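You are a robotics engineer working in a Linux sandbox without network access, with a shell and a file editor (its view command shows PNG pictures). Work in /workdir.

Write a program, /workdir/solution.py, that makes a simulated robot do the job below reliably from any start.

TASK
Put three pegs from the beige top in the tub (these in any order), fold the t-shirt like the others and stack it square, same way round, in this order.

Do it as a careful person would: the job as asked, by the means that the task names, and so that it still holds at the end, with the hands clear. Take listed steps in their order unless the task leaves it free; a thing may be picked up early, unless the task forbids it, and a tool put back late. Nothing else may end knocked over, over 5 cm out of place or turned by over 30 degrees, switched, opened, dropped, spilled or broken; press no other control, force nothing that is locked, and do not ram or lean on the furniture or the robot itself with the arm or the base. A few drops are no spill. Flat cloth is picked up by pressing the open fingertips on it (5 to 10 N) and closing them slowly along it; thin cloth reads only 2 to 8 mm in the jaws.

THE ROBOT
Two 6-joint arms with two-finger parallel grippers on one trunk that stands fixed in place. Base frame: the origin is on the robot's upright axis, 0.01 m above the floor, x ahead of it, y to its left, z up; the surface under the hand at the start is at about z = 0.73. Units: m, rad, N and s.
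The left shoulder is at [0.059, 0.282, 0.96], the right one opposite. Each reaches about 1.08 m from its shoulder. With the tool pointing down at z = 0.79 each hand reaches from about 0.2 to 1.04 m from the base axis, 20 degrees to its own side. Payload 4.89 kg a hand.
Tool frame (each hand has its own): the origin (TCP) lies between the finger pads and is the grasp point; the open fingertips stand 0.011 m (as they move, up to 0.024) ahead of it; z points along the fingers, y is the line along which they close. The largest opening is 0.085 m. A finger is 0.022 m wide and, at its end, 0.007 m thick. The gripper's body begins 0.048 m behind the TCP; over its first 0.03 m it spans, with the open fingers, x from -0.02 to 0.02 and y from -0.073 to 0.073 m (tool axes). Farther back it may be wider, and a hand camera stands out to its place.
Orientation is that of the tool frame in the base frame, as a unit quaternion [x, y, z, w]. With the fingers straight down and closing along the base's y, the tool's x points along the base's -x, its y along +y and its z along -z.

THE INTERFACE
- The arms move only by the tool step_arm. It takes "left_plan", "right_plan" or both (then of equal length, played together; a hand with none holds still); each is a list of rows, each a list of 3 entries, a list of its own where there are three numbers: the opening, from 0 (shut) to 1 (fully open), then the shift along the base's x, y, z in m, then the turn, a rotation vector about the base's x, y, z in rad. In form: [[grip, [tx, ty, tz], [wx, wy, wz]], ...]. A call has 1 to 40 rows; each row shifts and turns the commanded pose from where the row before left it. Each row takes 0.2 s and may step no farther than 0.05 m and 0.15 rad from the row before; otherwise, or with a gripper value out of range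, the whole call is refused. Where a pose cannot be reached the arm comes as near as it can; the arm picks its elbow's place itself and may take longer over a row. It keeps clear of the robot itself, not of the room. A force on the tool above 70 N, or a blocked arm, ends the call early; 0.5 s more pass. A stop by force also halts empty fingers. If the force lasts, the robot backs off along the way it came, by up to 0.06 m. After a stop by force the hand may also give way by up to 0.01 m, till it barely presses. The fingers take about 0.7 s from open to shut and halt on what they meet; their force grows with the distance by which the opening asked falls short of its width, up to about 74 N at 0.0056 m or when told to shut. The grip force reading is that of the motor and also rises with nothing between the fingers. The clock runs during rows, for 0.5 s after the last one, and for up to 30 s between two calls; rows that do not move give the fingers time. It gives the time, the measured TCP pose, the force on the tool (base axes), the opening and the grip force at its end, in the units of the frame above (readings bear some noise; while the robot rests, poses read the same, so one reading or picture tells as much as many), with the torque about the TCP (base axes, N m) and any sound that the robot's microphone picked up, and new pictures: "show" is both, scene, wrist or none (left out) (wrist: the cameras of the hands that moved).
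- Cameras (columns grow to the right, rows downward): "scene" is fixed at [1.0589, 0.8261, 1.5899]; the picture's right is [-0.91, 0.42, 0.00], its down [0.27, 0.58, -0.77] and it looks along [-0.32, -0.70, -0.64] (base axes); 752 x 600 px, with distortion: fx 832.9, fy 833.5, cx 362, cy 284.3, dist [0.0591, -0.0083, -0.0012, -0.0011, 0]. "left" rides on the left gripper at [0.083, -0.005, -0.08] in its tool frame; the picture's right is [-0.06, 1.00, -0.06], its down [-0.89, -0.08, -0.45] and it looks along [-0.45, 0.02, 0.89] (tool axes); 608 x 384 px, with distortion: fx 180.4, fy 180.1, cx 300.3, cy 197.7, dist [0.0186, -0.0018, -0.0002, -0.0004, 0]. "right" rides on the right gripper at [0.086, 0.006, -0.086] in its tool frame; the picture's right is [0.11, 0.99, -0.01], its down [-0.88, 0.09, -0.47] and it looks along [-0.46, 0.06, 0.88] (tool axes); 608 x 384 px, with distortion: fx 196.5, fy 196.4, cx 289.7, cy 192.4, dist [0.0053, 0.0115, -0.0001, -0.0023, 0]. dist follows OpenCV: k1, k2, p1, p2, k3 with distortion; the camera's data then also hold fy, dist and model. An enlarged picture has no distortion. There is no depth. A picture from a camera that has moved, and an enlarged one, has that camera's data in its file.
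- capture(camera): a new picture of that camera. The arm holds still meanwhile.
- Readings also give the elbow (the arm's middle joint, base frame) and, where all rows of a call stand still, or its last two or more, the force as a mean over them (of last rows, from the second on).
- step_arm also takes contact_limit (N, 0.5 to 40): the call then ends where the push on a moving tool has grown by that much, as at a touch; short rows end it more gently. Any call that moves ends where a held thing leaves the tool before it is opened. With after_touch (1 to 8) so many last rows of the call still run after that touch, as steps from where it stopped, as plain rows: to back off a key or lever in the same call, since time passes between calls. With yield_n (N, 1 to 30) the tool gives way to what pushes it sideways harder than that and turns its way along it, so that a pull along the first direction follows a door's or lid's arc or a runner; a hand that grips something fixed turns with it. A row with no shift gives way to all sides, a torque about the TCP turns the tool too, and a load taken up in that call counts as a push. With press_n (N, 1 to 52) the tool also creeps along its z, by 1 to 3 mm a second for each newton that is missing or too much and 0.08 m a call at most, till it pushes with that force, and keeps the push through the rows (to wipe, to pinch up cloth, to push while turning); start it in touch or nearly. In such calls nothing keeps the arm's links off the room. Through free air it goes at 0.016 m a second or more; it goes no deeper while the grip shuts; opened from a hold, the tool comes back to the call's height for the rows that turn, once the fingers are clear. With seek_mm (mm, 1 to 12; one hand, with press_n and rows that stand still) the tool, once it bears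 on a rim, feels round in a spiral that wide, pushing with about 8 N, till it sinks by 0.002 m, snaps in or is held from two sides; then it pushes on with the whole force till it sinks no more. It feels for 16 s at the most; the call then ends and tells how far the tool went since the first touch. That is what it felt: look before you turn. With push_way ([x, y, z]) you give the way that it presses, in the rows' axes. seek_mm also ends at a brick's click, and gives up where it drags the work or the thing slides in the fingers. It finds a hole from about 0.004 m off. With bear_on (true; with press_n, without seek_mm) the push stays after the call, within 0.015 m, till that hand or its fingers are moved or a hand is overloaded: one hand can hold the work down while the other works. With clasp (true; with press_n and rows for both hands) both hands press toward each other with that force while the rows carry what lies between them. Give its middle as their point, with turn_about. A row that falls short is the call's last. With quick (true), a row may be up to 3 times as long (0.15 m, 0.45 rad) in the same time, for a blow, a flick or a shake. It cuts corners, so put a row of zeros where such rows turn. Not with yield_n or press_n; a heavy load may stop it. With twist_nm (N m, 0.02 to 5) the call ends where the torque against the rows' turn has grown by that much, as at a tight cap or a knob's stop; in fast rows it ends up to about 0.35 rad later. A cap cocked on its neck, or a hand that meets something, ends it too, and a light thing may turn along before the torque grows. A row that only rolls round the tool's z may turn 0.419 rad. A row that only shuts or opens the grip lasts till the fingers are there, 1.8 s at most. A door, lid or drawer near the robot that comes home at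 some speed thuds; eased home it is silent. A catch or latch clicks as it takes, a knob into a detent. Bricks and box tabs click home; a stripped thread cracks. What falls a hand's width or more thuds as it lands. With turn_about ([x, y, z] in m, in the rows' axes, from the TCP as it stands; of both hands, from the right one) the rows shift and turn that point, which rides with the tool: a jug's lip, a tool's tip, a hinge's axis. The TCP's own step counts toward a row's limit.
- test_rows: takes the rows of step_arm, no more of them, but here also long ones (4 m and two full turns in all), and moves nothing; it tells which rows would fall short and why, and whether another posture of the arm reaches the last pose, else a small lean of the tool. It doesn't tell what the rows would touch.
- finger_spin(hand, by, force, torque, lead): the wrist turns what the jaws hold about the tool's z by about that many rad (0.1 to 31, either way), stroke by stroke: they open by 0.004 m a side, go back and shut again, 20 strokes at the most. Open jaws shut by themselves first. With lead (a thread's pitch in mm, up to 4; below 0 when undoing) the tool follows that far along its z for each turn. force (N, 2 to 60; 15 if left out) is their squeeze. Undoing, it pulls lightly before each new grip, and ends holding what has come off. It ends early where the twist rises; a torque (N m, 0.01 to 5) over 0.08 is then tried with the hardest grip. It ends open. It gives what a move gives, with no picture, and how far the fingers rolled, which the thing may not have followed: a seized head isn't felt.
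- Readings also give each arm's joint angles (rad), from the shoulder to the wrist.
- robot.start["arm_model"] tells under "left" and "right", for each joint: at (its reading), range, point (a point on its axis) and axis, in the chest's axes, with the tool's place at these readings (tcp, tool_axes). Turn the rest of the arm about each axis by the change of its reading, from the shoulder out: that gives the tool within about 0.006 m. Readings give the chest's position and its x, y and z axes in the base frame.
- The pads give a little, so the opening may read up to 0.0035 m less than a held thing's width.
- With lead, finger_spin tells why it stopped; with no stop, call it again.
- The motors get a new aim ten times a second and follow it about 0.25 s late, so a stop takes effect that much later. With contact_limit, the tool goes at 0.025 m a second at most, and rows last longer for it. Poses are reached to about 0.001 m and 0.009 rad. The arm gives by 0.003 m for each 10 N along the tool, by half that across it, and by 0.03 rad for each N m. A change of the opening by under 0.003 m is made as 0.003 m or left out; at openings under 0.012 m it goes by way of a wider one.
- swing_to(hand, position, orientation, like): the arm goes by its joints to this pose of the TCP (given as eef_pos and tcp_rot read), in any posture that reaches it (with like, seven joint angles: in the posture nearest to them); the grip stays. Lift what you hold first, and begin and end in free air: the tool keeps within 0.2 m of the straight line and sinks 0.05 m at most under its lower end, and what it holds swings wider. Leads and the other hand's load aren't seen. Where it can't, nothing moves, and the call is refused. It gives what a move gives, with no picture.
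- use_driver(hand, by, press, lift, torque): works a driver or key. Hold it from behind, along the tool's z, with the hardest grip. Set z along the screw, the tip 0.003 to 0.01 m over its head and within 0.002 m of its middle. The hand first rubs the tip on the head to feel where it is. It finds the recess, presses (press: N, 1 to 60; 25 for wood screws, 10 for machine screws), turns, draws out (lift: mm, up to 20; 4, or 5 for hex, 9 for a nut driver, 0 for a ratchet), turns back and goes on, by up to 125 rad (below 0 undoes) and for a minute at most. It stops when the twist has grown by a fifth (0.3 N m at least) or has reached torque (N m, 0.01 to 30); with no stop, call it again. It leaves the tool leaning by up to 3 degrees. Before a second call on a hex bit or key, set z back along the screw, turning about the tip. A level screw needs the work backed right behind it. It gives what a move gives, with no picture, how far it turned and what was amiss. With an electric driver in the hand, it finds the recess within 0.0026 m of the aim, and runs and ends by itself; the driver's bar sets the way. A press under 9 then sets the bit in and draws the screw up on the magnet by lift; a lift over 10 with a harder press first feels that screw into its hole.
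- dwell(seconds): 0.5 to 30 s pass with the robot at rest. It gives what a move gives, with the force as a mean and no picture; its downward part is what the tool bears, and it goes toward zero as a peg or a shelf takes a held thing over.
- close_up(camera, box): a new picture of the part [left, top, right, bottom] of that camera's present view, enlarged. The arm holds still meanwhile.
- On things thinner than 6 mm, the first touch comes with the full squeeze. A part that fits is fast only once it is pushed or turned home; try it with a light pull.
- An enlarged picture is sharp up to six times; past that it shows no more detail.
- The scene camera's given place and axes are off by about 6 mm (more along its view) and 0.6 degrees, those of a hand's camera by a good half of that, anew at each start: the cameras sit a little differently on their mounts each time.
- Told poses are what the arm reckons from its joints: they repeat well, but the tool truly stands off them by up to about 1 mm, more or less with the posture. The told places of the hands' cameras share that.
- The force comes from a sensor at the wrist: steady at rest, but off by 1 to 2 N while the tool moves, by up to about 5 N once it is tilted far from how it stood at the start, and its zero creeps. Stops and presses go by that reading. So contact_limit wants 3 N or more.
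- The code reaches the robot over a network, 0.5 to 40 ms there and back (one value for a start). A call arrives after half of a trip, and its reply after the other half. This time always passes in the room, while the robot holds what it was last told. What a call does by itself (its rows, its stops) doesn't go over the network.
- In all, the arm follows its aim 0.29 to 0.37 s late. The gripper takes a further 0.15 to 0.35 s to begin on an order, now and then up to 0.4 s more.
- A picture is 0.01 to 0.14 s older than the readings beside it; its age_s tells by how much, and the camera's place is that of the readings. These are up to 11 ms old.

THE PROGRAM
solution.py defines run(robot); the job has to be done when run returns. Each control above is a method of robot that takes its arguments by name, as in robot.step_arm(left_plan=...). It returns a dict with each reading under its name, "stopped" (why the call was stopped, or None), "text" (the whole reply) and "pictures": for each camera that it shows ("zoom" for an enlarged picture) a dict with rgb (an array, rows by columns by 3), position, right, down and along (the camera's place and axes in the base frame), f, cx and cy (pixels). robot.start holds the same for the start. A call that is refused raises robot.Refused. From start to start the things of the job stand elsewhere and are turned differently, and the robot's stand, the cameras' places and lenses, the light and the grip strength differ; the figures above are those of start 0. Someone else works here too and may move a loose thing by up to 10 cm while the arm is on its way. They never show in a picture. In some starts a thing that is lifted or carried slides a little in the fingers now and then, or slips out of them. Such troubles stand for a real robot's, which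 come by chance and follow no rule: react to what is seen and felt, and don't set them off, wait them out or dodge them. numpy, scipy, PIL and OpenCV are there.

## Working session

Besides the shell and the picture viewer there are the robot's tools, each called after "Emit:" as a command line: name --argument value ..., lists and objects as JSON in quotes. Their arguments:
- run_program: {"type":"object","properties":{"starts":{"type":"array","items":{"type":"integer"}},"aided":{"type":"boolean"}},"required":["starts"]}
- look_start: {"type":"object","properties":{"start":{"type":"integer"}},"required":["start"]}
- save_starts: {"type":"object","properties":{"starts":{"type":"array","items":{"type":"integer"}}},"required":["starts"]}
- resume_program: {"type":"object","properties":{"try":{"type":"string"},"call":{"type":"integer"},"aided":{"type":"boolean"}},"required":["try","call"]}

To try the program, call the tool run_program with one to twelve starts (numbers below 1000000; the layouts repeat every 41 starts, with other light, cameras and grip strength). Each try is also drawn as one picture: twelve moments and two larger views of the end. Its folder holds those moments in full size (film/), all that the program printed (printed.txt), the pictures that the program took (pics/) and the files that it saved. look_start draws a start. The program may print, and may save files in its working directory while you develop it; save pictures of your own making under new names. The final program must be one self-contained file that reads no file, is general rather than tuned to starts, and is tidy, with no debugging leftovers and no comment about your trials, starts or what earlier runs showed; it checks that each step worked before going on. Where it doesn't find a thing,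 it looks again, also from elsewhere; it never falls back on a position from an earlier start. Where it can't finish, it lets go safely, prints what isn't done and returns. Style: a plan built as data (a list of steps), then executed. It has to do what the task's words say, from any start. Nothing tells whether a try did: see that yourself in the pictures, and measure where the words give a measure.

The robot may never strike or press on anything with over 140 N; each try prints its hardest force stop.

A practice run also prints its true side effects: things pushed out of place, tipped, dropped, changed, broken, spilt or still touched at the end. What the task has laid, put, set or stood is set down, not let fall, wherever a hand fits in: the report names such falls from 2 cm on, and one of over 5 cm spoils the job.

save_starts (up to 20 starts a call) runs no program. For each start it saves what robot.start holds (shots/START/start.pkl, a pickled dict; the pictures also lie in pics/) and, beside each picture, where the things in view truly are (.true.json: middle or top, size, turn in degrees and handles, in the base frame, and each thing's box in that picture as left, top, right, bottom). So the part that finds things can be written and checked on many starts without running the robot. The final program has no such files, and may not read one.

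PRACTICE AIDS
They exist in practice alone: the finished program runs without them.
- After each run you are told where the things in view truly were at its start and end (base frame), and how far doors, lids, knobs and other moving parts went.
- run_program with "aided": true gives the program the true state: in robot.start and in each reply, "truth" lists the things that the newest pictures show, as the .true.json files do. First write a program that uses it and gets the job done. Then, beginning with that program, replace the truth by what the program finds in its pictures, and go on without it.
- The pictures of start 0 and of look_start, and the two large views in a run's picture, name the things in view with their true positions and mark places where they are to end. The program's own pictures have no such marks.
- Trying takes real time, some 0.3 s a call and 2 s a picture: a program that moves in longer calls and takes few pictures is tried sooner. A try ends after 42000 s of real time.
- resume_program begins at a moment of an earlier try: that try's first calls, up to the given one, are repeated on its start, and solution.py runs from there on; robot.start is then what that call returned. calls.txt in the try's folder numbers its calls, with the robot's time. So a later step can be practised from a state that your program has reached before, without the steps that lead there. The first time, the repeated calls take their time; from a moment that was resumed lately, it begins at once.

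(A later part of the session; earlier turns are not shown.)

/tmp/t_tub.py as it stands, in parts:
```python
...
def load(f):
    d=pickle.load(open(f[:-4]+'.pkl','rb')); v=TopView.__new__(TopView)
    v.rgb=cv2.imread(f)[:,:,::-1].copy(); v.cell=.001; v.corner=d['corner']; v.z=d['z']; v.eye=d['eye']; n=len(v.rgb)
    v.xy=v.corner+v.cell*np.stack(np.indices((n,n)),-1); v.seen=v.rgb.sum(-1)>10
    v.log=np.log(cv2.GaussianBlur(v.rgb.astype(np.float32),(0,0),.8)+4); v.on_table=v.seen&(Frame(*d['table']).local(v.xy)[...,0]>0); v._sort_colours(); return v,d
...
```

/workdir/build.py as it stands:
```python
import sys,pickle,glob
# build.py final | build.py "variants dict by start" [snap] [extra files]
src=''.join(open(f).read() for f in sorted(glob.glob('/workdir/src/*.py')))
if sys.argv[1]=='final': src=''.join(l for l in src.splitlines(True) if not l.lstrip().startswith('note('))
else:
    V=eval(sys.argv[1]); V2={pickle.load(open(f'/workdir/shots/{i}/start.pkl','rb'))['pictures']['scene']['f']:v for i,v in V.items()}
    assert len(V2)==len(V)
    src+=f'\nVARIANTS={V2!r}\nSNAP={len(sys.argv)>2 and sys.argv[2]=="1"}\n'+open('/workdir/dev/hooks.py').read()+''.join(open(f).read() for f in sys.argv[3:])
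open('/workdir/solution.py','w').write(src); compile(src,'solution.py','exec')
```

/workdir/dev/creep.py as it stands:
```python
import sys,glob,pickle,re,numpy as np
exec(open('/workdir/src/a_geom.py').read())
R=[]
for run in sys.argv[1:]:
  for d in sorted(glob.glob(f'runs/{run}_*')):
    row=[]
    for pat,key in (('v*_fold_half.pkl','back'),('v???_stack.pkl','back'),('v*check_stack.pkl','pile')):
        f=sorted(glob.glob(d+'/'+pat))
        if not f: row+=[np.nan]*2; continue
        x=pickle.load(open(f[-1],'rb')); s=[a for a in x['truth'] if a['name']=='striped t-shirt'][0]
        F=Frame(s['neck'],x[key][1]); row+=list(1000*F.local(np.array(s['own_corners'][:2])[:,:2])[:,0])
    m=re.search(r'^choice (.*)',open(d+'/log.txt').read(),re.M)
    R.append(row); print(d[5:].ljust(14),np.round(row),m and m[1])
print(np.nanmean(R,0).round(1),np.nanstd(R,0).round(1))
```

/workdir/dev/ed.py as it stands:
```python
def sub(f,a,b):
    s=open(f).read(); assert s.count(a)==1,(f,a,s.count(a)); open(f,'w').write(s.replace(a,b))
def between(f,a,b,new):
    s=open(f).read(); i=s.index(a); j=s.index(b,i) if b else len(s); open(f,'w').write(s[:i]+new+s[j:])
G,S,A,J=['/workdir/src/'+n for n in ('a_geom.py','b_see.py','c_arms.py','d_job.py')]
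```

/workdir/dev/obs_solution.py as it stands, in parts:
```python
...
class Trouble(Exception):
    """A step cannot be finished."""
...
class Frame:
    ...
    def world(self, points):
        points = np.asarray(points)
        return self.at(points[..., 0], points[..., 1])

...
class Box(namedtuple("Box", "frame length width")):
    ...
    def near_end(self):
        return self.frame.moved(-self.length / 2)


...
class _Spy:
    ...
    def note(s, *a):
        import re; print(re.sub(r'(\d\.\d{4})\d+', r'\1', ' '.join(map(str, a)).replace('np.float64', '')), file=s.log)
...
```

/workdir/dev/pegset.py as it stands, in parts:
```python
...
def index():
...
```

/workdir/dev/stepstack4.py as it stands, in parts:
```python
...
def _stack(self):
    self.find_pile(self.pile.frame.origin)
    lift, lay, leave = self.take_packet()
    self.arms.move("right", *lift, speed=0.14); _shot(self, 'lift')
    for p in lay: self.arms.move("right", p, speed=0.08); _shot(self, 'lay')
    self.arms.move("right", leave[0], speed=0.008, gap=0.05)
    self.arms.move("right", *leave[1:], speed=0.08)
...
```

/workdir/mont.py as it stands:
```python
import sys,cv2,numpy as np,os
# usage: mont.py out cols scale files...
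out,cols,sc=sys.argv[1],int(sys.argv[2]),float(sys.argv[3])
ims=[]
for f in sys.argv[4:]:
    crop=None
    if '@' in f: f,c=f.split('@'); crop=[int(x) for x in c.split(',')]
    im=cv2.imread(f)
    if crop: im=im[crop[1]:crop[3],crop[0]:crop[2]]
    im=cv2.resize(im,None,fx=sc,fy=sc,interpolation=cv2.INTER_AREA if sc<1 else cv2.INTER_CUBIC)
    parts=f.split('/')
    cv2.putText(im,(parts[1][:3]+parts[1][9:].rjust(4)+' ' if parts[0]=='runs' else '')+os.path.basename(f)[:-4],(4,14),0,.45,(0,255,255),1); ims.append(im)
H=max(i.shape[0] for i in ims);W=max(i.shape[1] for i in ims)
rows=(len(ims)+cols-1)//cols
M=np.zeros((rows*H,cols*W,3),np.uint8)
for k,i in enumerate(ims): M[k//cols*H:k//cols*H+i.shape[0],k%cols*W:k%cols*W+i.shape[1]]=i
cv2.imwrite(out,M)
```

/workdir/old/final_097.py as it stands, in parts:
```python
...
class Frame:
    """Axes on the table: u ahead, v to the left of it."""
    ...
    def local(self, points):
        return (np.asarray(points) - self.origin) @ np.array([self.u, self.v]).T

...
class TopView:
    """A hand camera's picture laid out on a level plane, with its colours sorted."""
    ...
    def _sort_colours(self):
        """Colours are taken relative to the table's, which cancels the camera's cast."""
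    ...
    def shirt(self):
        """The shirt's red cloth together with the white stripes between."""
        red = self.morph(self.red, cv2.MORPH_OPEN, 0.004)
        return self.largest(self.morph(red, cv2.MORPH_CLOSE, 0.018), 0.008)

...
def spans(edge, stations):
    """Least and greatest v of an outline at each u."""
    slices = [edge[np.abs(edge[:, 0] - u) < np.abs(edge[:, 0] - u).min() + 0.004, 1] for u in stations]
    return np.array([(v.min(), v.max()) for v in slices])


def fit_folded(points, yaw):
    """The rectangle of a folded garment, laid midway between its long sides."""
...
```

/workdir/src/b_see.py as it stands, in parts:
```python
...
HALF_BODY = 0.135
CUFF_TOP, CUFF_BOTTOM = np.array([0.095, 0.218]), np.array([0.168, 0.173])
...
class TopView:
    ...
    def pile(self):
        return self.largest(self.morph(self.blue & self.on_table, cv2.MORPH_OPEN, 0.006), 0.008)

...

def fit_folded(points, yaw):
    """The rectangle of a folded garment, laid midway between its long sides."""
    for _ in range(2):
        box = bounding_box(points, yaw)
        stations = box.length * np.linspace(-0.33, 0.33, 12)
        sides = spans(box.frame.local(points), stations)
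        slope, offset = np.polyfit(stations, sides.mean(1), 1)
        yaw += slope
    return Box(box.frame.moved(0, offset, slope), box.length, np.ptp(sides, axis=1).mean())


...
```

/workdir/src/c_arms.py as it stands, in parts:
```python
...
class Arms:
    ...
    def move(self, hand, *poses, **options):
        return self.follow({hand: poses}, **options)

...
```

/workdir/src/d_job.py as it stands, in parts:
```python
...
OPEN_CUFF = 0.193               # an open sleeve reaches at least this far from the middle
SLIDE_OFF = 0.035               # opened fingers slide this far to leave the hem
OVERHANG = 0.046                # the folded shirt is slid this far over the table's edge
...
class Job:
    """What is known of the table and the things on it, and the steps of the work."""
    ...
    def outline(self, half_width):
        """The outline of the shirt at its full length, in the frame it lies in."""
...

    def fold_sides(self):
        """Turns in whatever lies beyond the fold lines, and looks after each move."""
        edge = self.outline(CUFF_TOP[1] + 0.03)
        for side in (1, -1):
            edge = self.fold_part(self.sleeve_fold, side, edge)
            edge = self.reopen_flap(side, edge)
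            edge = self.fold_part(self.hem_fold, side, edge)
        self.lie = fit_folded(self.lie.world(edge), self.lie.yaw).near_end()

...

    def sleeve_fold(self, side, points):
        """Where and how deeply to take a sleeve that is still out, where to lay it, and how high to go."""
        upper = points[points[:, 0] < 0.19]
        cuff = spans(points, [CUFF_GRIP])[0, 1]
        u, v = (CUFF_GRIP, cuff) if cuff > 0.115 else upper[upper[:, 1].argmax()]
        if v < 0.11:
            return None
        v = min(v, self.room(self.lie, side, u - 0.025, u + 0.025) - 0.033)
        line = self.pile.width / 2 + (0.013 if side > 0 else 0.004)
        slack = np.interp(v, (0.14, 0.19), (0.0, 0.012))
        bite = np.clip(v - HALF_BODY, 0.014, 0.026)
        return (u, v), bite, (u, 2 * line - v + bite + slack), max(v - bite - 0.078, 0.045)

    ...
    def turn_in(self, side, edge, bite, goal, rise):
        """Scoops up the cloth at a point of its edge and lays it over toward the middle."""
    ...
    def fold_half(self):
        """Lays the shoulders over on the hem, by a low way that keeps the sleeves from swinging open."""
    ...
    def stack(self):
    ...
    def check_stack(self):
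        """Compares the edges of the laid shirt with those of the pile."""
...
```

```bash
cd /workdir && python3 - <<'E'
import pickle,glob
x=pickle.load(open(sorted(glob.glob('runs/107_start218/v*check_stack.pkl'))[-1],'rb'))
for t in x['truth']:
    if 'shirt' in t['name'] and 'tub' not in t['name']: print(t)
E
python3 dev/creep.py 105; grep -H '^hem \[\|^packet' runs/107_start2{05,09,12,15,18}/log.txt runs/106_start{29,149,150,152}/log.txt | cut -c10-130
```

```text
{'name': 'striped t-shirt', 'centre': [0.697, -0.496, 0.793], 'corners': [[0.646, -0.412, 0.782], [0.61, -0.555, 0.782], [0.755, -0.583, 0.791], [0.815, -0.455, 0.773]], 'top_z': 0.815, 'own_corners': [[0.815, -0.455, 0.773], [0.773, -0.541, 0.791], [0.711, -0.492, 0.781], [0.685, -0.531, 0.797]], 'lies_open': 0.28, 'neck': [0.776, -0.506, 0.794]}
{'name': 'folded blue t-shirt', 'centre': [0.705, -0.494, 0.766], 'corners': [[0.626, -0.423, 0.767], [0.608, -0.533, 0.769], [0.753, -0.583, 0.776], [0.801, -0.449, 0.758]], 'top_z': 0.776}
{'name': 'folded green t-shirt', 'centre': [0.712, -0.501, 0.747], 'corners': [[0.638, -0.429, 0.75], [0.615, -0.534, 0.751], [0.758, -0.59, 0.756], [0.81, -0.462, 0.753]], 'top_z': 0.757}
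105_start102   [-24. -29. -24. -28. -15.   4.] ((0.0), 0.12, 0.44) 0.0383
105_start103   [-12. -25. -15. -19.  -8.   2.] ((0.0), 0.12, 0.44) 0.0402
105_start104   [-2. -7. -9. -4.  0. 11.] ((0.0), 0.12, 0.44) 0.0413
105_start105   [-16. -25. -16. -26.  -6. -27.] ((0.0), 0.12, 0.44) 0.0446
105_start106   [ -1. -34.   1. -36.  18.  -8.] ((-0.15), 0.12, 1.3) 0.0412
105_start107   [-23. -32. -24. -30. -24. -22.] ((0.0), 0.12, 0.44) 0.0363
105_start108   [-15. -17. -18. -14.  -1.   7.] ((-0.15), 0.12, 0.44) 0.0403
105_start109   [-27. -13. -28. -11. -25.  -8.] ((0.0), 0.12, 0.44) 0.0383
105_start110   [-16. -27. -16. -27.  -6.  -0.] ((0.0), 0.12, 0.44) 0.0382
105_start111   [-23. -28. -27. -25. -19.  -5.] ((-0.15), 0.12, 0.8) 0.0409
105_start166   [-24.  -8. -24.  -8. -10.   8.] ((0.0), 0.12, 0.44) 0.0368
105_start172   [nan nan nan nan nan nan] None
[-16.4 -22.4 -18.  -20.8  -8.6  -3.4] [ 8.4  9.   8.2  9.7 11.8 11.5]
start205/log.txt:hem [((0.0025), (0.0687)), ((0.0098), (-0.0682))]
start205/log.txt:packet ((0.1784), (0.1524)) [0.1013 0.0407] -0.1004
start205/log.txt:packet ((0.1777), (0.1529)) [-0.0430  0.0582] -0.1173
start209/log.txt:hem [((-0.0072), (0.0936)), ((0.0140), (-0.0786))]
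start209/log.txt:packet ((0.1864), (0.1889)) [0.0974 0.0189] 0.1907
start209/log.txt:packet ((0.1881), (0.1896)) [-0.0412 -0.0110] 0.2104
start212/log.txt:hem [((-0.0018), (0.0723)), ((-0.0058), (-0.0768))]
start212/log.txt:packet ((0.1799), (0.1504)) [0.1057 0.0560  ] -0.1698
start212/log.txt:packet ((0.1812), (0.1502)) [-0.0414  0.0832] -0.1861
start215/log.txt:hem [((-0.0013), (0.0797)), ((-0.0050), (-0.0873))]
start215/log.txt:packet ((0.1704), (0.1585)) [0.0973 0.0516   ] -0.0408
start215/log.txt:packet ((0.1622), (0.1595)) [-0.0342  0.0593] -0.0571
start218/log.txt:hem [((-0.0054), (0.0952)), ((-0.0059), (-0.0761))]
start218/log.txt:packet ((0.1722), (0.1693)) [0.0919 0.0541] 0.0505
start218/log.txt:packet ((0.1667), (0.1687)) [-0.0372  0.0473] 0.0482
start29/log.txt:hem [((0.0002), (0.0819)), ((0.0120), (-0.0598))]
start29/log.txt:packet ((0.1693), (0.1613)) [0.1135 0.0090 ] 0.0569
start29/log.txt:packet ((0.1679), (0.1648)) [-0.0431  0.0003] 0.0389
start149/log.txt:hem [((0.0095), (0.0741)), ((-0.0062), (-0.0975))]
start149/log.txt:packet ((0.1777), (0.1672)) [0.1020 0.0482 ] -0.2589
start149/log.txt:packet ((0.1732), (0.1660)) [-0.0285  0.0865] -0.2849
start150/log.txt:hem [((-0.0113), (0.0850)), ((-0.0128), (-0.0745))]
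start150/log.txt:packet ((0.1633), (0.1595)) [ 0.0956 -0.0250 ] 0.1044
start150/log.txt:packet ((0.1611), (0.1601)) [-0.0410 -0.0417] 0.1315
start152/log.txt:hem [((-0.0093), (0.0853)), ((-0.0091), (-0.0830))]
start152/log.txt:packet ((0.1660), (0.1634)) [0.0950 0.0258] -0.0982
start152/log.txt:packet ((0.1633), (0.1629)) [-0.0412   0.0392] -0.0981
```

```bash
cd /workdir && rm -f pics/m0.png; python3 mont.py pics/m0.png 6 0.9 $(for d in runs/107_start2{05,09,15,18} runs/106_start{29,152}; do ls $d/v*_fold_half.jpg | tail -3 | head -2; ls $d/v*check_stack.jpg; done)
```

```text
(no output)
```

View /workdir/pics/m0.png

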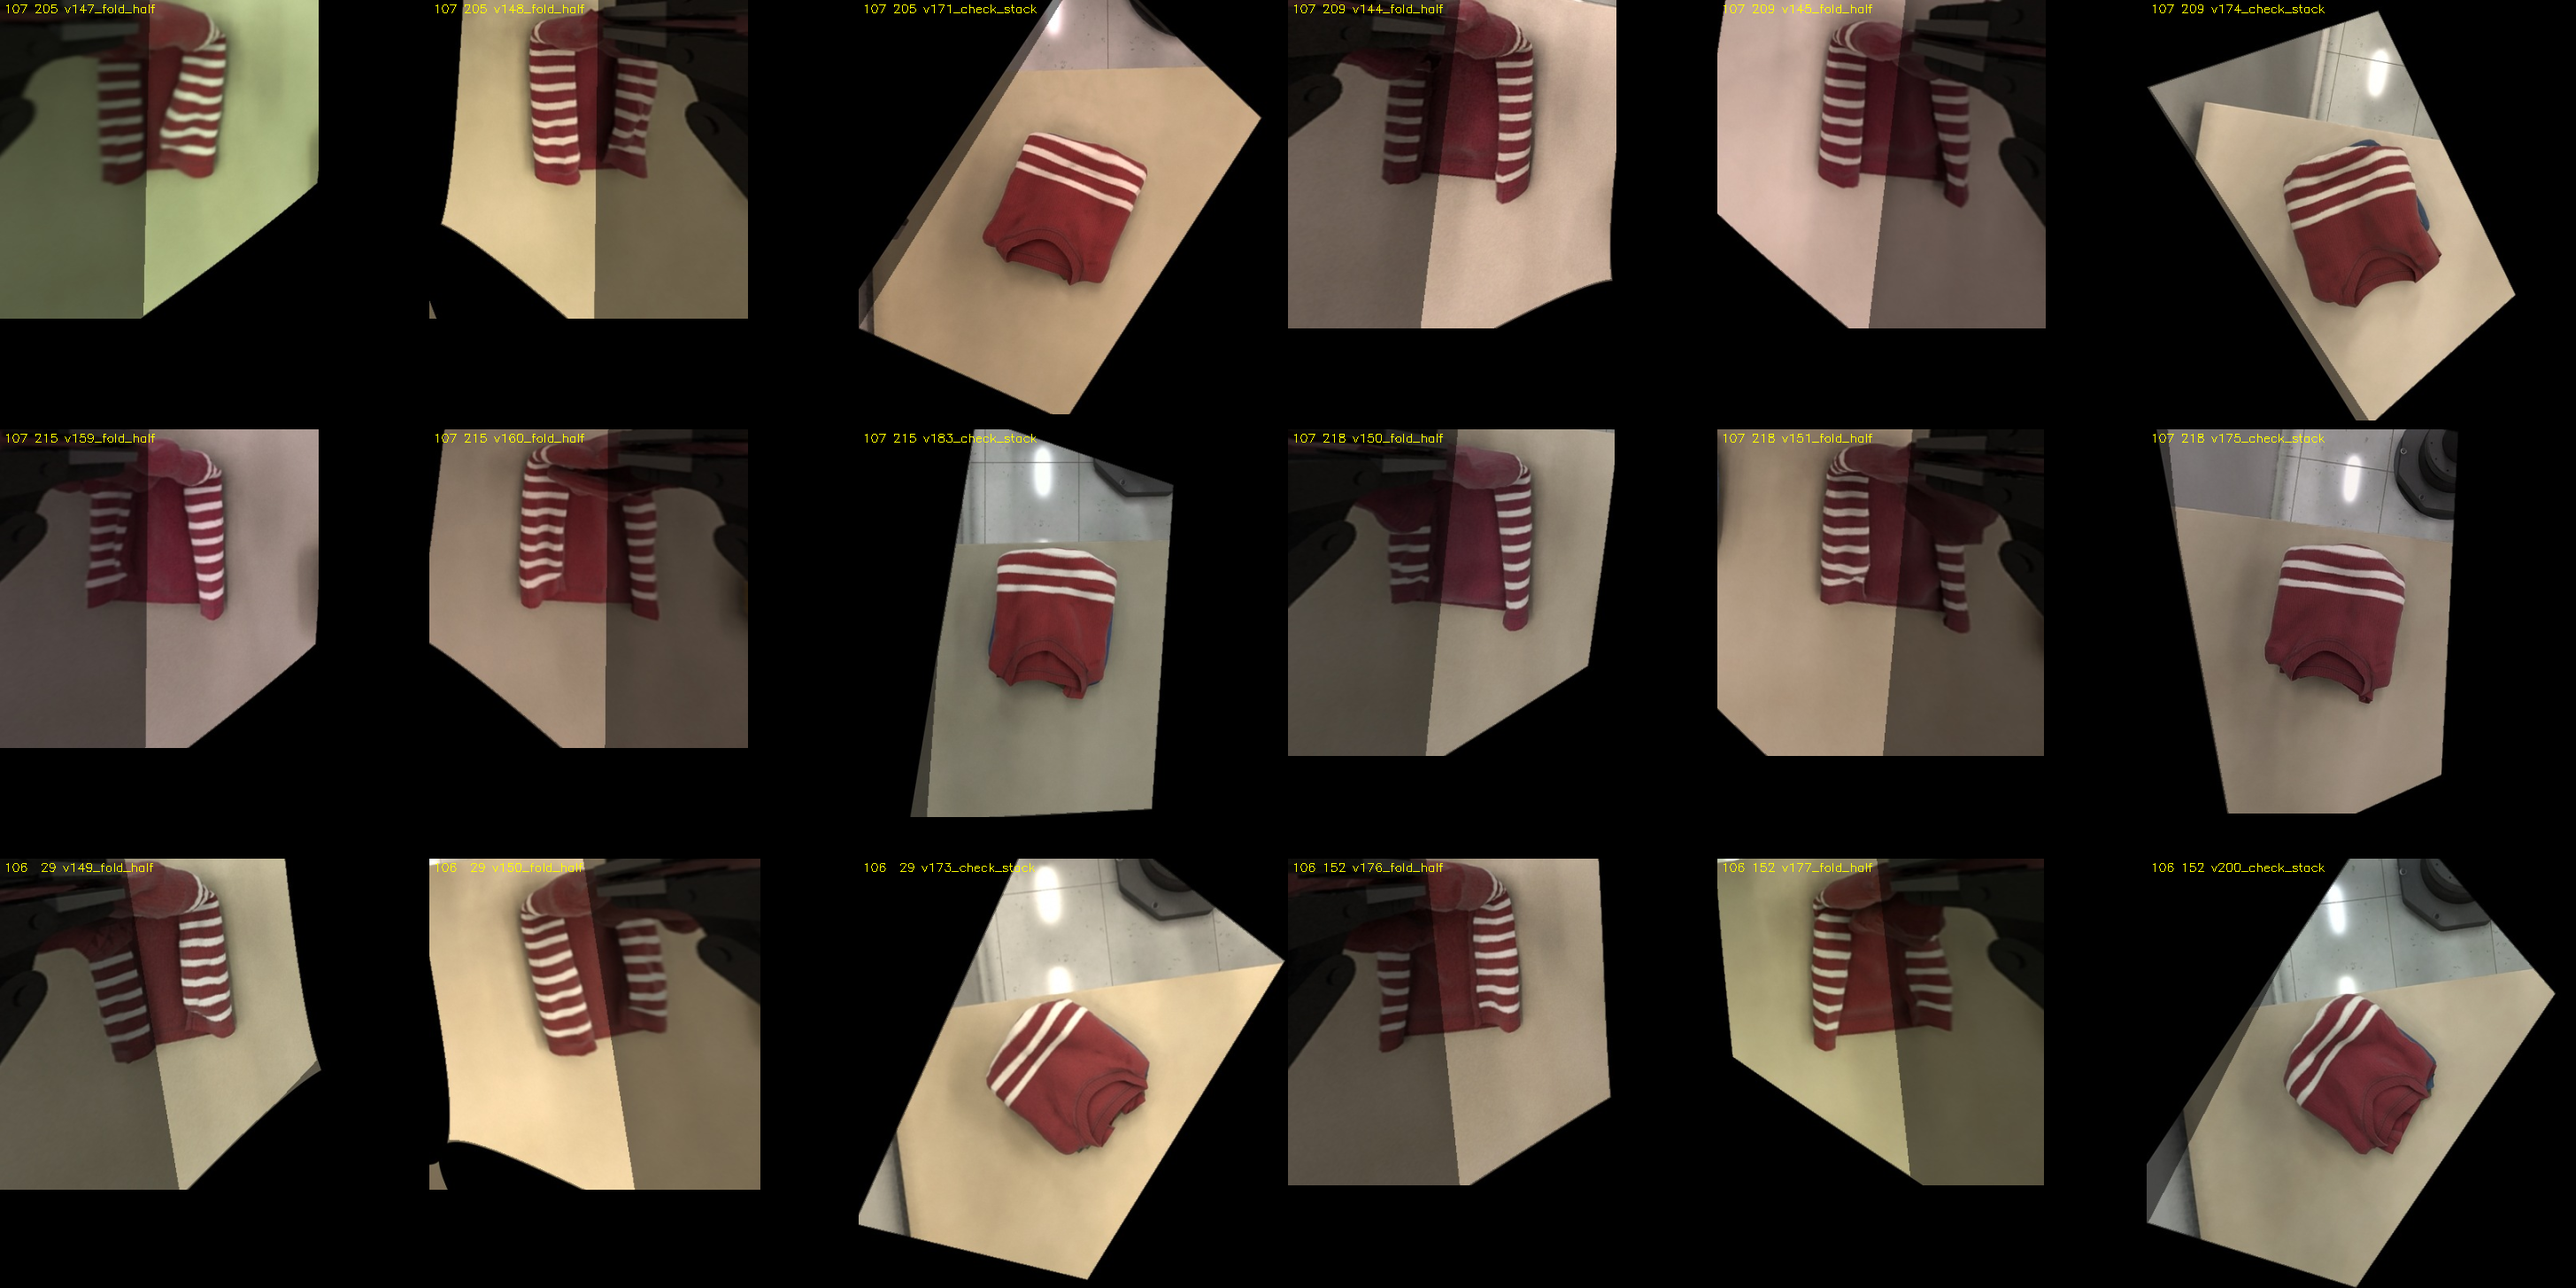

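```bash
cd /workdir && python3 - <<'E'
exec(open('dev/ed.py').read())
o=open('old/src_105/d_job.py').read()
between(J,'    def fold_sides(self):','    def sleeve_fold',o[o.index('    def fold_sides(self):'):o.index('    def sleeve_fold')])
E
grep -n "line = " old/final_097.py; sed -n 1,25p dev/pegset.py
cat > dev/yaw.py <<'E'
import sys,glob,pickle,re,numpy as np
exec(''.join(open(f).read() for f in sorted(glob.glob('/workdir/src/*.py'))))
def view(f):
    x=pickle.load(open(f,'rb')); v=TopView.__new__(TopView); v.rgb=cv2.imread(f[:-3]+'jpg')[:,:,::-1].copy(); v.cell=.001; v.corner=x['corner']; n=len(v.rgb)
    v.xy=v.corner+v.cell*np.stack(np.indices((n,n)),-1); v.seen=v.rgb.max(-1)>12; v.on_table=v.seen&(Frame(*x['table']).local(v.xy)[...,0]>0)
    v.log=np.log(cv2.GaussianBlur(v.rgb.astype(np.float32),(0,0),.8)+4); v._sort_colours(); return v,x
D=[]
for d in sorted(glob.glob('/workdir/runs/*')):
    if int(d.split('/')[-1][:3])<90: continue
    a=sorted(glob.glob(d+'/v???_stack.pkl')); b=glob.glob(d+'/v*check_stack.pkl'); h=sorted(glob.glob(d+'/v*fold_half.pkl'))
    if not(a and b and h): continue
    v,x=view(a[-1]); w,y=view(b[-1]); v0,x0=view(h[-1])
    D.append(dict(n=d.split('/')[-1],pts=v.outline(v.shirt()),lie=x['back'],fin=Frame(*y['pile']).local(w.outline(w.shirt())),pts0=v0.outline(v0.shirt()),lie0=x0['back'],choice=re.search(r'^choice (.*)',open(d+'/log.txt').read(),re.M)[1]))
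pickle.dump(D,open('/workdir/dev/yaw.pkl','wb')); print(len(D))
E
python3 dev/yaw.py
cat > dev/yaw2.py <<'E'
import sys,glob,pickle,re,numpy as np
exec(''.join(open(f).read() for f in sorted(glob.glob('/workdir/src/*.py'))))
D=pickle.load(open('/workdir/dev/yaw.pkl','rb')); R=[]
for d in D:
    b=fit_folded(d['pts'],d['lie'][1]); e=b.frame.local(d['pts']); st=b.length*np.linspace(-.33,.33,12); s=spans(e,st)
    r,l=np.polyfit(st,s,1)[0]; c=s[0].mean()
    vs=c+np.linspace(-.055,.055,12); fold=-np.polyfit(vs,spans(e[:,::-1],vs)[:,0],1)[0]
    b0=fit_folded(d['pts0'],d['lie0'][1]); prior=d['lie0'][1]-b0.frame.yaw
    f=fit_folded(d['fin'],0); fv=(d['fin'][:,1].min()+d['fin'][:,1].max())/2
    ch=eval(d['choice'][:d['choice'].rindex(')')+1])
    R.append((f.frame.yaw,fv,l-r,fold,prior,ch[0],ch[2])); 
    if abs(f.frame.yaw)>.055 or l-r>.2 or abs(fold)>.09: print(d['n'],np.round(R[-1],3))
R=np.array(R); print(R.mean(0).round(3),R.std(0).round(3)); print(np.corrcoef(R.T)[:2].round(2))
ok=np.abs(R[:,0])<.15; print(np.corrcoef(R[ok].T)[:2].round(2))
for t in (0,1):
  for sel in (slice(None),ok):
    X=np.c_[R[sel,2:],np.ones(len(R[sel]))]; k=np.linalg.lstsq(X,R[sel,t],rcond=None)[0]; print(k.round(3),R[sel,t].std().round(4),(X@k-R[sel,t]).std().round(4))
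E
python3 dev/yaw2.py
```

```text
1157:        line = self.pile.width / 2 + (0.01 if side > 0 else 0.007)
import sys,glob,pickle,json,re,os,numpy as np,cv2
exec(open('/workdir/src/a_geom.py').read()+open('/workdir/src/b_see.py').read())
S0=pickle.load(open('/workdir/shots/0/start.pkl','rb'))
M={h:Mount(S0['pictures'][h],np.array(S0[h+'_eef_pos']),Rotation.from_quat(S0[h+'_tcp_rot'])) for h in HANDS}
def index():
    out=[]; done=set()
    for d in sorted(glob.glob('/workdir/runs/[0-9]*'),reverse=True):
        st=d.split('start')[1]
        if st in done or not os.path.exists(d+'/log.txt') or not glob.glob(d+'/v*stow_pegs.pkl'): continue
        J=[(f,json.load(open(f))) for f in sorted(glob.glob(d+'/pics/*.json')) if 'true' not in f]
        if not J: continue
        log=open(d+'/log.txt').read().split('\n'); k=0; n0=len(out)
        for i,l in enumerate(log):
            m=re.match(r'   view (v\d+_stow_pegs)',l)
            if not m: continue
            x=pickle.load(open(f'{d}/{m[1]}.pkl','rb'))
            if not x['truth'] or 'tub' not in x: continue
            prev=[a for a in log[:i] if a.startswith('[')]
            if not prev: continue
            kind=prev[-1].split()[1]
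            kind='tub' if 'find_tub' in kind else 'far' if 'loose_peg' in kind else 'near' if 'take_peg' in kind else None
            for j in range(k,len(J)):
                p={a:np.array(b) if isinstance(b,list) else b for a,b in J[j][1].items()}
                p=M[x['hand']].corrected(p,x['err'][x['hand']])
                if length(p['position']-x['eye'])<3e-4:
67
096_start128 [ 0.012  0.003 -0.032  0.132  0.02   0.     0.44 ]
096_start136 [ 0.051 -0.003  0.34  -0.095 -0.035  0.     0.44 ]
096_start138 [-0.077 -0.004  0.032 -0.059 -0.01  -0.15   1.5  ]
096_start139 [-0.081 -0.002  0.139  0.028 -0.028  0.     1.3  ]
096_start142 [-0.093 -0.002 -0.104 -0.02   0.005 -0.15   0.44 ]
098_start20 [-0.071 -0.002  0.073 -0.017  0.054  0.     0.44 ]
099_start66 [-0.093 -0.007  0.055  0.039  0.088 -0.15   0.44 ]
099_start67 [0.028 0.003 0.063 0.125 0.171 0.    0.44 ]
099_start68 [ 0.007  0.003  0.053 -0.123 -0.042  0.     0.44 ]
099_start70 [ 0.016  0.003  0.059  0.126  0.018 -0.15   0.8  ]
105_start111 [ 0.036 -0.     0.006  0.224  0.103 -0.15   0.8  ]
106_start145 [-0.07  -0.002  0.027  0.011  0.037 -0.45   0.44 ]
106_start147 [-1.04e-01 -1.00e-03  7.20e-02  6.30e-02  6.00e-03  0.00e+00  1.30e+00]
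106_start172 [ 0.065 -0.     0.008  0.092  0.018  0.     1.3  ]
107_start209 [-0.196 -0.007  0.269 -0.175 -0.11  -0.45   0.8  ]
107_start212 [ 0.079  0.002 -0.037  0.101  0.152  0.     0.44 ]
[-0.009 -0.     0.042  0.023  0.037 -0.085  0.583] [0.044 0.003 0.08  0.063 0.061 0.125 0.295]
[[ 1.    0.5  -0.07  0.39  0.29  0.27 -0.2 ]
 [ 0.5   1.   -0.2   0.26  0.17  0.25 -0.12]]
[[ 1.    0.44  0.14  0.24  0.16  0.1  -0.18]
 [ 0.44  1.   -0.12  0.18  0.1   0.17 -0.1 ]]
[ 0.058  0.241  0.049  0.068 -0.029  0.004] 0.0438 0.0382
[ 0.114  0.166  0.017  0.031 -0.029  0.004] 0.0376 0.0347
[-0.004  0.009  0.001  0.005 -0.001  0.   ] 0.003 0.0028
[-0.003  0.008  0.     0.004 -0.001  0.   ] 0.0029 0.0028
```

```bash
cd /workdir && cat > dev/x_stub.py <<'E'
def _hem_fold(self, _side, points):
    tip = points[points[:, 1] > 0, 0].max()
    u = tip - 0.025
    lower = points[(points[:, 0] > 0.27) & (points[:, 0] < u)]
    edge = lower[(lower @ [0.3, 1]).argmax()]
    note("hemfold", tip, edge)
    if edge[1] < 0.087:
        return None
    if edge[1] < 0.103:
        if getattr(self, 'stubbed', 0): raise Trouble('stop')
        self.stubbed = 1
        return (tip - 0.008, edge[1]), 0.036, (tip - 0.02, self.pile.width - HALF_BODY + 0.024), 0.005
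    return edge, 0.024, (u, self.pile.width - HALF_BODY + 0.024), 0.04
Job.hem_fold = _hem_fold
_sf = Job.sleeve_fold
def _sf2(self, side, points):
    if side < 0 and getattr(self, 'stubbed', 0): raise Trouble('stop')
    return _sf(self, side, points)
Job.sleeve_fold = _sf2
E
L="'fold_sides/turn_in/let_go'"; X=dev/x_stub.py AT="{209:($L,1),218:($L,1),215:($L,1),150:($L,1),143:($L,1),152:($L,5)}" python3 rs.py '10[567]' fold_sides "{'all':{}}" 0 fold_sides
```

```text
106_start143 127; 106_start150 130; 106_start152 164; 107_start209 125; 107_start215 132; 107_start218 123; 
```

Emit:
resume_program --try "106_start150" --call 130

```text
start 150: the program ran to its end; ended at 265 s after 13 calls; force stops 0; side effects: none; picture: runs/111_start150/film.png
truly, at the start (base frame, m): peg middle [0.758, 0.255, 0.743], turned -106.0 degrees; shirt tub top [0.869, 0.221, 0.743], turned -80.0 degrees; peg middle [0.773, 0.149, 0.743], turned -85.0 degrees; peg middle [0.682, 0.186, 0.743], turned -62.0 degrees; striped t-shirt middle [0.866, -0.079, 0.741], its own corners (two of the hem, then the upper outer ends) [[0.665, 0.026, 0.741], [0.707, -0.24, 0.743], [0.985, -0.272, 0.742], [0.92, 0.141, 0.742]], the middle of its top edge [1.025, -0.054, 0.74], 100% lying open; tub middle [0.869, 0.221, 0.755], turned -80.0 degrees
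truly, at the end (base frame, m): peg middle [0.895, 0.22, 0.747], turned -81.0 degrees; shirt tub top [0.869, 0.221, 0.743], turned -80.0 degrees; peg middle [0.874, 0.217, 0.747], turned -78.0 degrees; peg middle [0.85, 0.213, 0.747], turned -80.0 degrees; striped t-shirt middle [0.861, -0.109, 0.744], its own corners (two of the hem, then the upper outer ends) [[1.021, -0.037, 0.743], [1.04, -0.195, 0.753], [0.789, -0.297, 0.745], [0.788, -0.113, 0.762]], the middle of its top edge [0.702, -0.096, 0.74], 78% lying open
Stopped: stop. Not done: fold its sides in.
```

Emit:
resume_program --try "107_start218" --call 123

```text
start 218: the program ran to its end; ended at 253 s after 13 calls; force stops 0; side effects: none; picture: runs/112_start218/film.png
truly, at the start (base frame, m): peg middle [0.743, 0.136, 0.742], turned -85.0 degrees; shirt tub top [0.875, 0.042, 0.741], turned -90.0 degrees; peg middle [0.761, -0.017, 0.742], turned -129.0 degrees; peg middle [0.786, 0.084, 0.742], turned -75.0 degrees; striped t-shirt middle [0.818, -0.247, 0.741], its own corners (two of the hem, then the upper outer ends) [[0.645, -0.099, 0.739], [0.632, -0.368, 0.741], [0.899, -0.454, 0.74], [0.893, -0.163, 0.758]], the middle of its top edge [0.978, -0.248, 0.739], 98% lying open
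truly, at the end (base frame, m): peg middle [0.902, 0.04, 0.746], turned -91.0 degrees; shirt tub top [0.875, 0.042, 0.741], turned -90.0 degrees; peg middle [0.88, 0.04, 0.746], turned -90.0 degrees; peg middle [0.857, 0.041, 0.746], turned -90.0 degrees; striped t-shirt middle [0.802, -0.235, 0.743], its own corners (two of the hem, then the upper outer ends) [[0.988, -0.198, 0.758], [0.965, -0.361, 0.746], [0.691, -0.408, 0.741], [0.731, -0.239, 0.758]], the middle of its top edge [0.646, -0.191, 0.739], 80% lying open; folded blue t-shirt middle [0.707, -0.494, 0.767]; folded green t-shirt middle [0.713, -0.501, 0.747]
Stopped: stop. Not done: fold its sides in.
```

Emit:
resume_program --try "107_start209" --call 125

```text
start 209: the program ran to its end; ended at 246 s after 13 calls; force stops 0; side effects: none; picture: runs/113_start209/film.png
truly, at the start (base frame, m): peg middle [0.778, -0.106, 0.741], turned -124.0 degrees; shirt tub top [0.91, -0.012, 0.74], turned -104.0 degrees; peg middle [0.726, -0.025, 0.741], turned -90.0 degrees; peg middle [0.803, 0.015, 0.741], turned -74.0 degrees; striped t-shirt middle [0.829, -0.284, 0.741], its own corners (two of the hem, then the upper outer ends) [[0.661, -0.148, 0.738], [0.645, -0.417, 0.741], [0.941, -0.431, 0.737], [0.937, -0.096, 0.739]], the middle of its top edge [0.927, -0.251, 0.747], 90% lying open; tub middle [0.91, -0.012, 0.753], turned -104.0 degrees; folded blue t-shirt middle [0.683, -0.616, 0.765]; folded green t-shirt middle [0.691, -0.618, 0.745]
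truly, at the end (base frame, m): peg middle [0.933, -0.016, 0.745], turned -102.0 degrees; shirt tub top [0.909, -0.012, 0.74], turned -104.0 degrees; peg middle [0.914, -0.012, 0.745], turned -103.0 degrees; peg middle [0.891, -0.004, 0.745], turned -103.0 degrees; striped t-shirt middle [0.816, -0.296, 0.741], its own corners (two of the hem, then the upper outer ends) [[0.981, -0.302, 0.754], [0.97, -0.435, 0.747], [0.694, -0.456, 0.74], [0.744, -0.291, 0.751]], the middle of its top edge [0.664, -0.24, 0.738], 78% lying open; folded blue t-shirt middle [0.683, -0.616, 0.765]; folded green t-shirt middle [0.691, -0.618, 0.745]
Stopped: stop. Not done: fold its sides in.
```

```bash
cd /workdir; for r in 111 112 113; do grep '^strip\|^hemfold\|/pinch' runs/${r}_*/log.txt | cut -c1-130; done; rm -f pics/m0.png; python3 mont.py pics/m0.png 6 0.7 $(for r in 111 112 113; do ls runs/${r}_*/v*.jpg | head -2 | sed 's/$/@160,160,600,640/'; done)
```

```text
hemfold 0.3633 [0.3290 0.0937]
[5] fold_sides/turn_in/pinch t=249.3 w=6 | r [1.0083, 0.0123, 0.7892] F[0.1, 1.2, -0.3] g0.0464 0.1 
[6] fold_sides/turn_in/pinch t=250.1 w=8 | r [1.0074, 0.0133, 0.7704] F[0.6, 1.1, 0.0] g0.0464 0.0 
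[7] fold_sides/turn_in/pinch t=254.2 w=32 | r [1.0096, -0.0093, 0.7615] F[-0.5, 3.8, 6.4] g0.0032 34.3 
strip _hem_fold [[-108, 80], [-211, 81], [-132, 79], [-132, 72], [-134, 67]]
hemfold 0.3661 [0.3384 0.0666]
hemfold 0.3688 [0.3437 0.0929]
[5] fold_sides/turn_in/pinch t=233.6 w=6 | r [0.9859, -0.1564, 0.7933] F[-1.0, 0.9, -0.1] g0.0464 0.0 
[6] fold_sides/turn_in/pinch t=234.4 w=8 | r [0.9863, -0.1565, 0.7744] F[-0.9, 0.6, -0.2] g0.0464 0.0 
[7] fold_sides/turn_in/pinch t=238.6 w=33 | r [0.9842, -0.1796, 0.7659] F[-2.1, 1.0, 4.9] g0.0029 32.5 
strip _hem_fold [[-114, 77], [-214, 80], [-131, 80], [-132, 81], [-129, 75]]
hemfold 0.3714 [0.3455 0.0734]
hemfold 0.3745 [0.3493 0.0968]
[5] fold_sides/turn_in/pinch t=229.2 w=5 | r [1.007, -0.2193, 0.7912] F[-1.2, -0.5, 0.4] g0.0465 0.0 
[6] fold_sides/turn_in/pinch t=229.9 w=8 | r [1.0068, -0.219, 0.7719] F[-1.5, -0.9, 0.7] g0.046 0.0 
[7] fold_sides/turn_in/pinch t=234.2 w=30 | r [1.0038, -0.2414, 0.7634] F[-0.2, 0.5, 5.4] g0.002 93.4 
strip _hem_fold [[-97, 86], [-203, 86], [-130, 83], [-135, 73], [-137, 57]]
hemfold 0.3695 [0.3103 0.0663]
```

View /workdir/pics/m0.png

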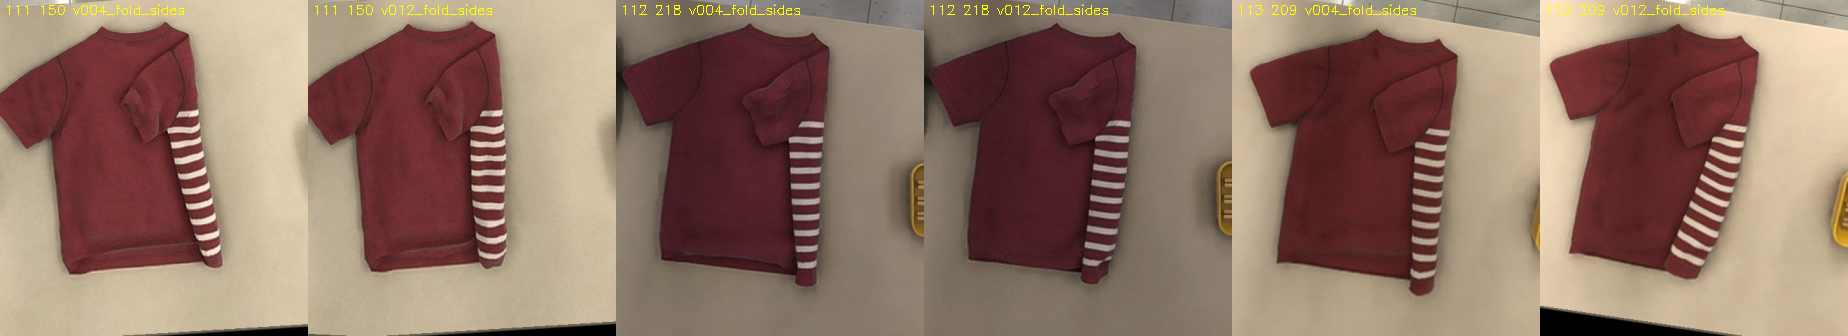

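```bash
cd /workdir && sed -n '/def fold_sides/,/def shoulder_pose/p' src/d_job.py
```

```text
    def fold_sides(self):
        """Turns in whatever lies beyond the fold lines, and looks after each move."""
        edge = self.outline(CUFF_TOP[1] + 0.03)
        for side, part in product((1, -1), (self.sleeve_fold, self.hem_fold)):
            for attempt in range(4):
                fold = part(side, edge * [1, side])
                if fold is None:
                    break
                if attempt == 3:
                    raise Trouble("the sides do not stay folded")
                self.turn_in(side, *fold)
                edge = self.outline(np.abs(edge[:, 1]).max() + 0.03)
                note("strip", part.__name__, np.round(1000 * spans(edge, (0.04, 0.11, 0.18, 0.26, 0.33))).astype(int).tolist())
        self.lie = fit_folded(self.lie.world(edge), self.lie.yaw).near_end()

    def sleeve_fold(self, side, points):
        """Where and how deeply to take a sleeve that is still out, where to lay it, and how high to go."""
        upper = points[points[:, 0] < 0.19]
        cuff = spans(points, [CUFF_GRIP])[0, 1]
        u, v = (CUFF_GRIP, cuff) if cuff > 0.115 else upper[upper[:, 1].argmax()]
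        if v < 0.11:
            return None
        v = min(v, self.room(self.lie, side, u - 0.025, u + 0.025) - 0.033)
        line = self.pile.width / 2 + (0.013 if side > 0 else 0.004)
        slack = np.interp(v, (0.14, 0.19), (0.0, 0.012))
        bite = np.clip(v - HALF_BODY, 0.014, 0.026)
        return (u, v), bite, (u, 2 * line - v + bite + slack), max(v - bite - 0.078, 0.045)

    def hem_fold(self, _side, points):
        """The same for a corner of the hem that has not come along with its sleeve."""
        u = points[points[:, 1] > 0, 0].max() - 0.025
        lower = points[(points[:, 0] > 0.27) & (points[:, 0] < u)]
        edge = lower[(lower @ [0.3, 1]).argmax()]
        if edge[1] < 0.103:
            return None
        return edge, 0.024, (u, self.pile.width - HALF_BODY + 0.024), 0.04

    def turn_in(self, side, edge, bite, goal, rise):
        """Scoops up the cloth at a point of its edge and lays it over toward the middle."""
        lie, gap = self.lie, bite + 0.01
        inward = -side * lie.v
        spot = lie.at(edge[0], side * (edge[1] - bite + gap / 2))
        end = make_pose(lie.at(goal[0], side * goal[1]), self.z + 0.03, lie.yaw, -0.8 * inward)
        hand, (grasp, _) = handiest(lambda hand: [self.pinch_pose(hand, spot, inward, dip=0.05), end])
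        note("turn_in", hand, np.round(lie.local(lie.origin + grasp[4:]), 2), np.round(lie.local(lie.origin + leaned(hand, end)[4:]), 2))
        if not self.pinch({hand: grasp}, gap, inward):
            return
        held = self.arms.pose(hand)
        arc = [shifted(held + (end - held) * (1 - cos) / 2, 0.17 * rise * sin * inward, rise * sin)
               for cos, sin in heading(np.linspace(0, np.pi, 9)[1:]).T]
        self.arms.move(hand, *[leaned(hand, pose) for pose in arc], speed=0.14)
        self.let_go([hand], 0.045 * inward, 0.012)

    def shoulder_pose(self, hand, grip, frame, u, height, lean=0.0):
```

```bash
cd /workdir && python3 - <<'E'
exec(open('dev/ed.py').read())
between(J,'    def fold_sides(self):','    def sleeve_fold','''    def fold_sides(self):
        """Turns in whatever lies beyond the fold lines, and looks after each move."""
        edge = self.outline(CUFF_TOP[1] + 0.03)
        for side, part in product((1, -1), (self.sleeve_fold, self.flap_fold, self.hem_fold)):
            for attempt in range(1 if part == self.flap_fold else 4):
                fold = part(side, edge * [1, side])
                if fold is None:
                    break
                if attempt == 3:
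                    raise Trouble("the sides do not stay folded")
                self.turn_in(side, *fold)
                edge = self.outline(np.abs(edge[:, 1]).max() + 0.03)
                note("strip", part.__name__, np.round(1000 * spans(edge, (0.04, 0.11, 0.18, 0.26, 0.33))).astype(int).tolist())
        self.lie = fit_folded(self.lie.world(edge), self.lie.yaw).near_end()

''')
between(J,'    def hem_fold(self','    def turn_in','''    def flap_fold(self, _side, points):
        """The same for a hem corner that has come only part of the way; it is taken by its very end."""
        end, (_, v) = hem_corner(points)
        if not 0.088 < v < OPEN_HEM:
            return None
        return (end - 0.008, v), 0.036, (end - 0.02, self.pile.width - HALF_BODY + 0.03), 0.005

    def hem_fold(self, _side, points):
        """The same for a hem corner that has not come along with its sleeve."""
        end, (u, v) = hem_corner(points)
        if v < OPEN_HEM:
            return None
        return (u, v), 0.024, (end - 0.025, self.pile.width - HALF_BODY + 0.024), 0.04

''')
sub(J,'''SLIDE_OFF = 0.035 ''','''OPEN_HEM = 0.103                # and an open corner of the hem this far
SLIDE_OFF = 0.035 ''')
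sub(S,'''def fit_folded(points, yaw):''','''def hem_corner(edge):
    """On the left of a shirt's outline: the u at which it ends, and its outermost point near there."""
    end = edge[edge[:, 1] > 0, 0].max()
    lower = edge[(edge[:, 0] > 0.27) & (edge[:, 0] < end - 0.025)]
    return end, lower[(lower @ [0.3, 1]).argmax()]


def fit_folded(points, yaw):''')
E
cat > dev/strips.sh <<'E'
for d in runs/$1_*; do echo -n "${d#runs/} "; grep '^strip' $d/log.txt | sed 's/strip //; s/_fold//; s/sleeve/S/; s/hem/H/; s/flap/F/' | python3 -c "
import sys,re
o=[];n=0
for l in sys.stdin:
    k=l[0]; a=eval(l[2:]); n+= k=='S'
    o.append(k+str([x[1] for x in a] if n==1 else [-x[0] for x in a]).replace(',',''))
print(' '.join(o), '| L', str([x[1] for x in a]).replace(',','') if o else '')"; done
E
python3 build.py "{}"
```

```text
(no output)
```

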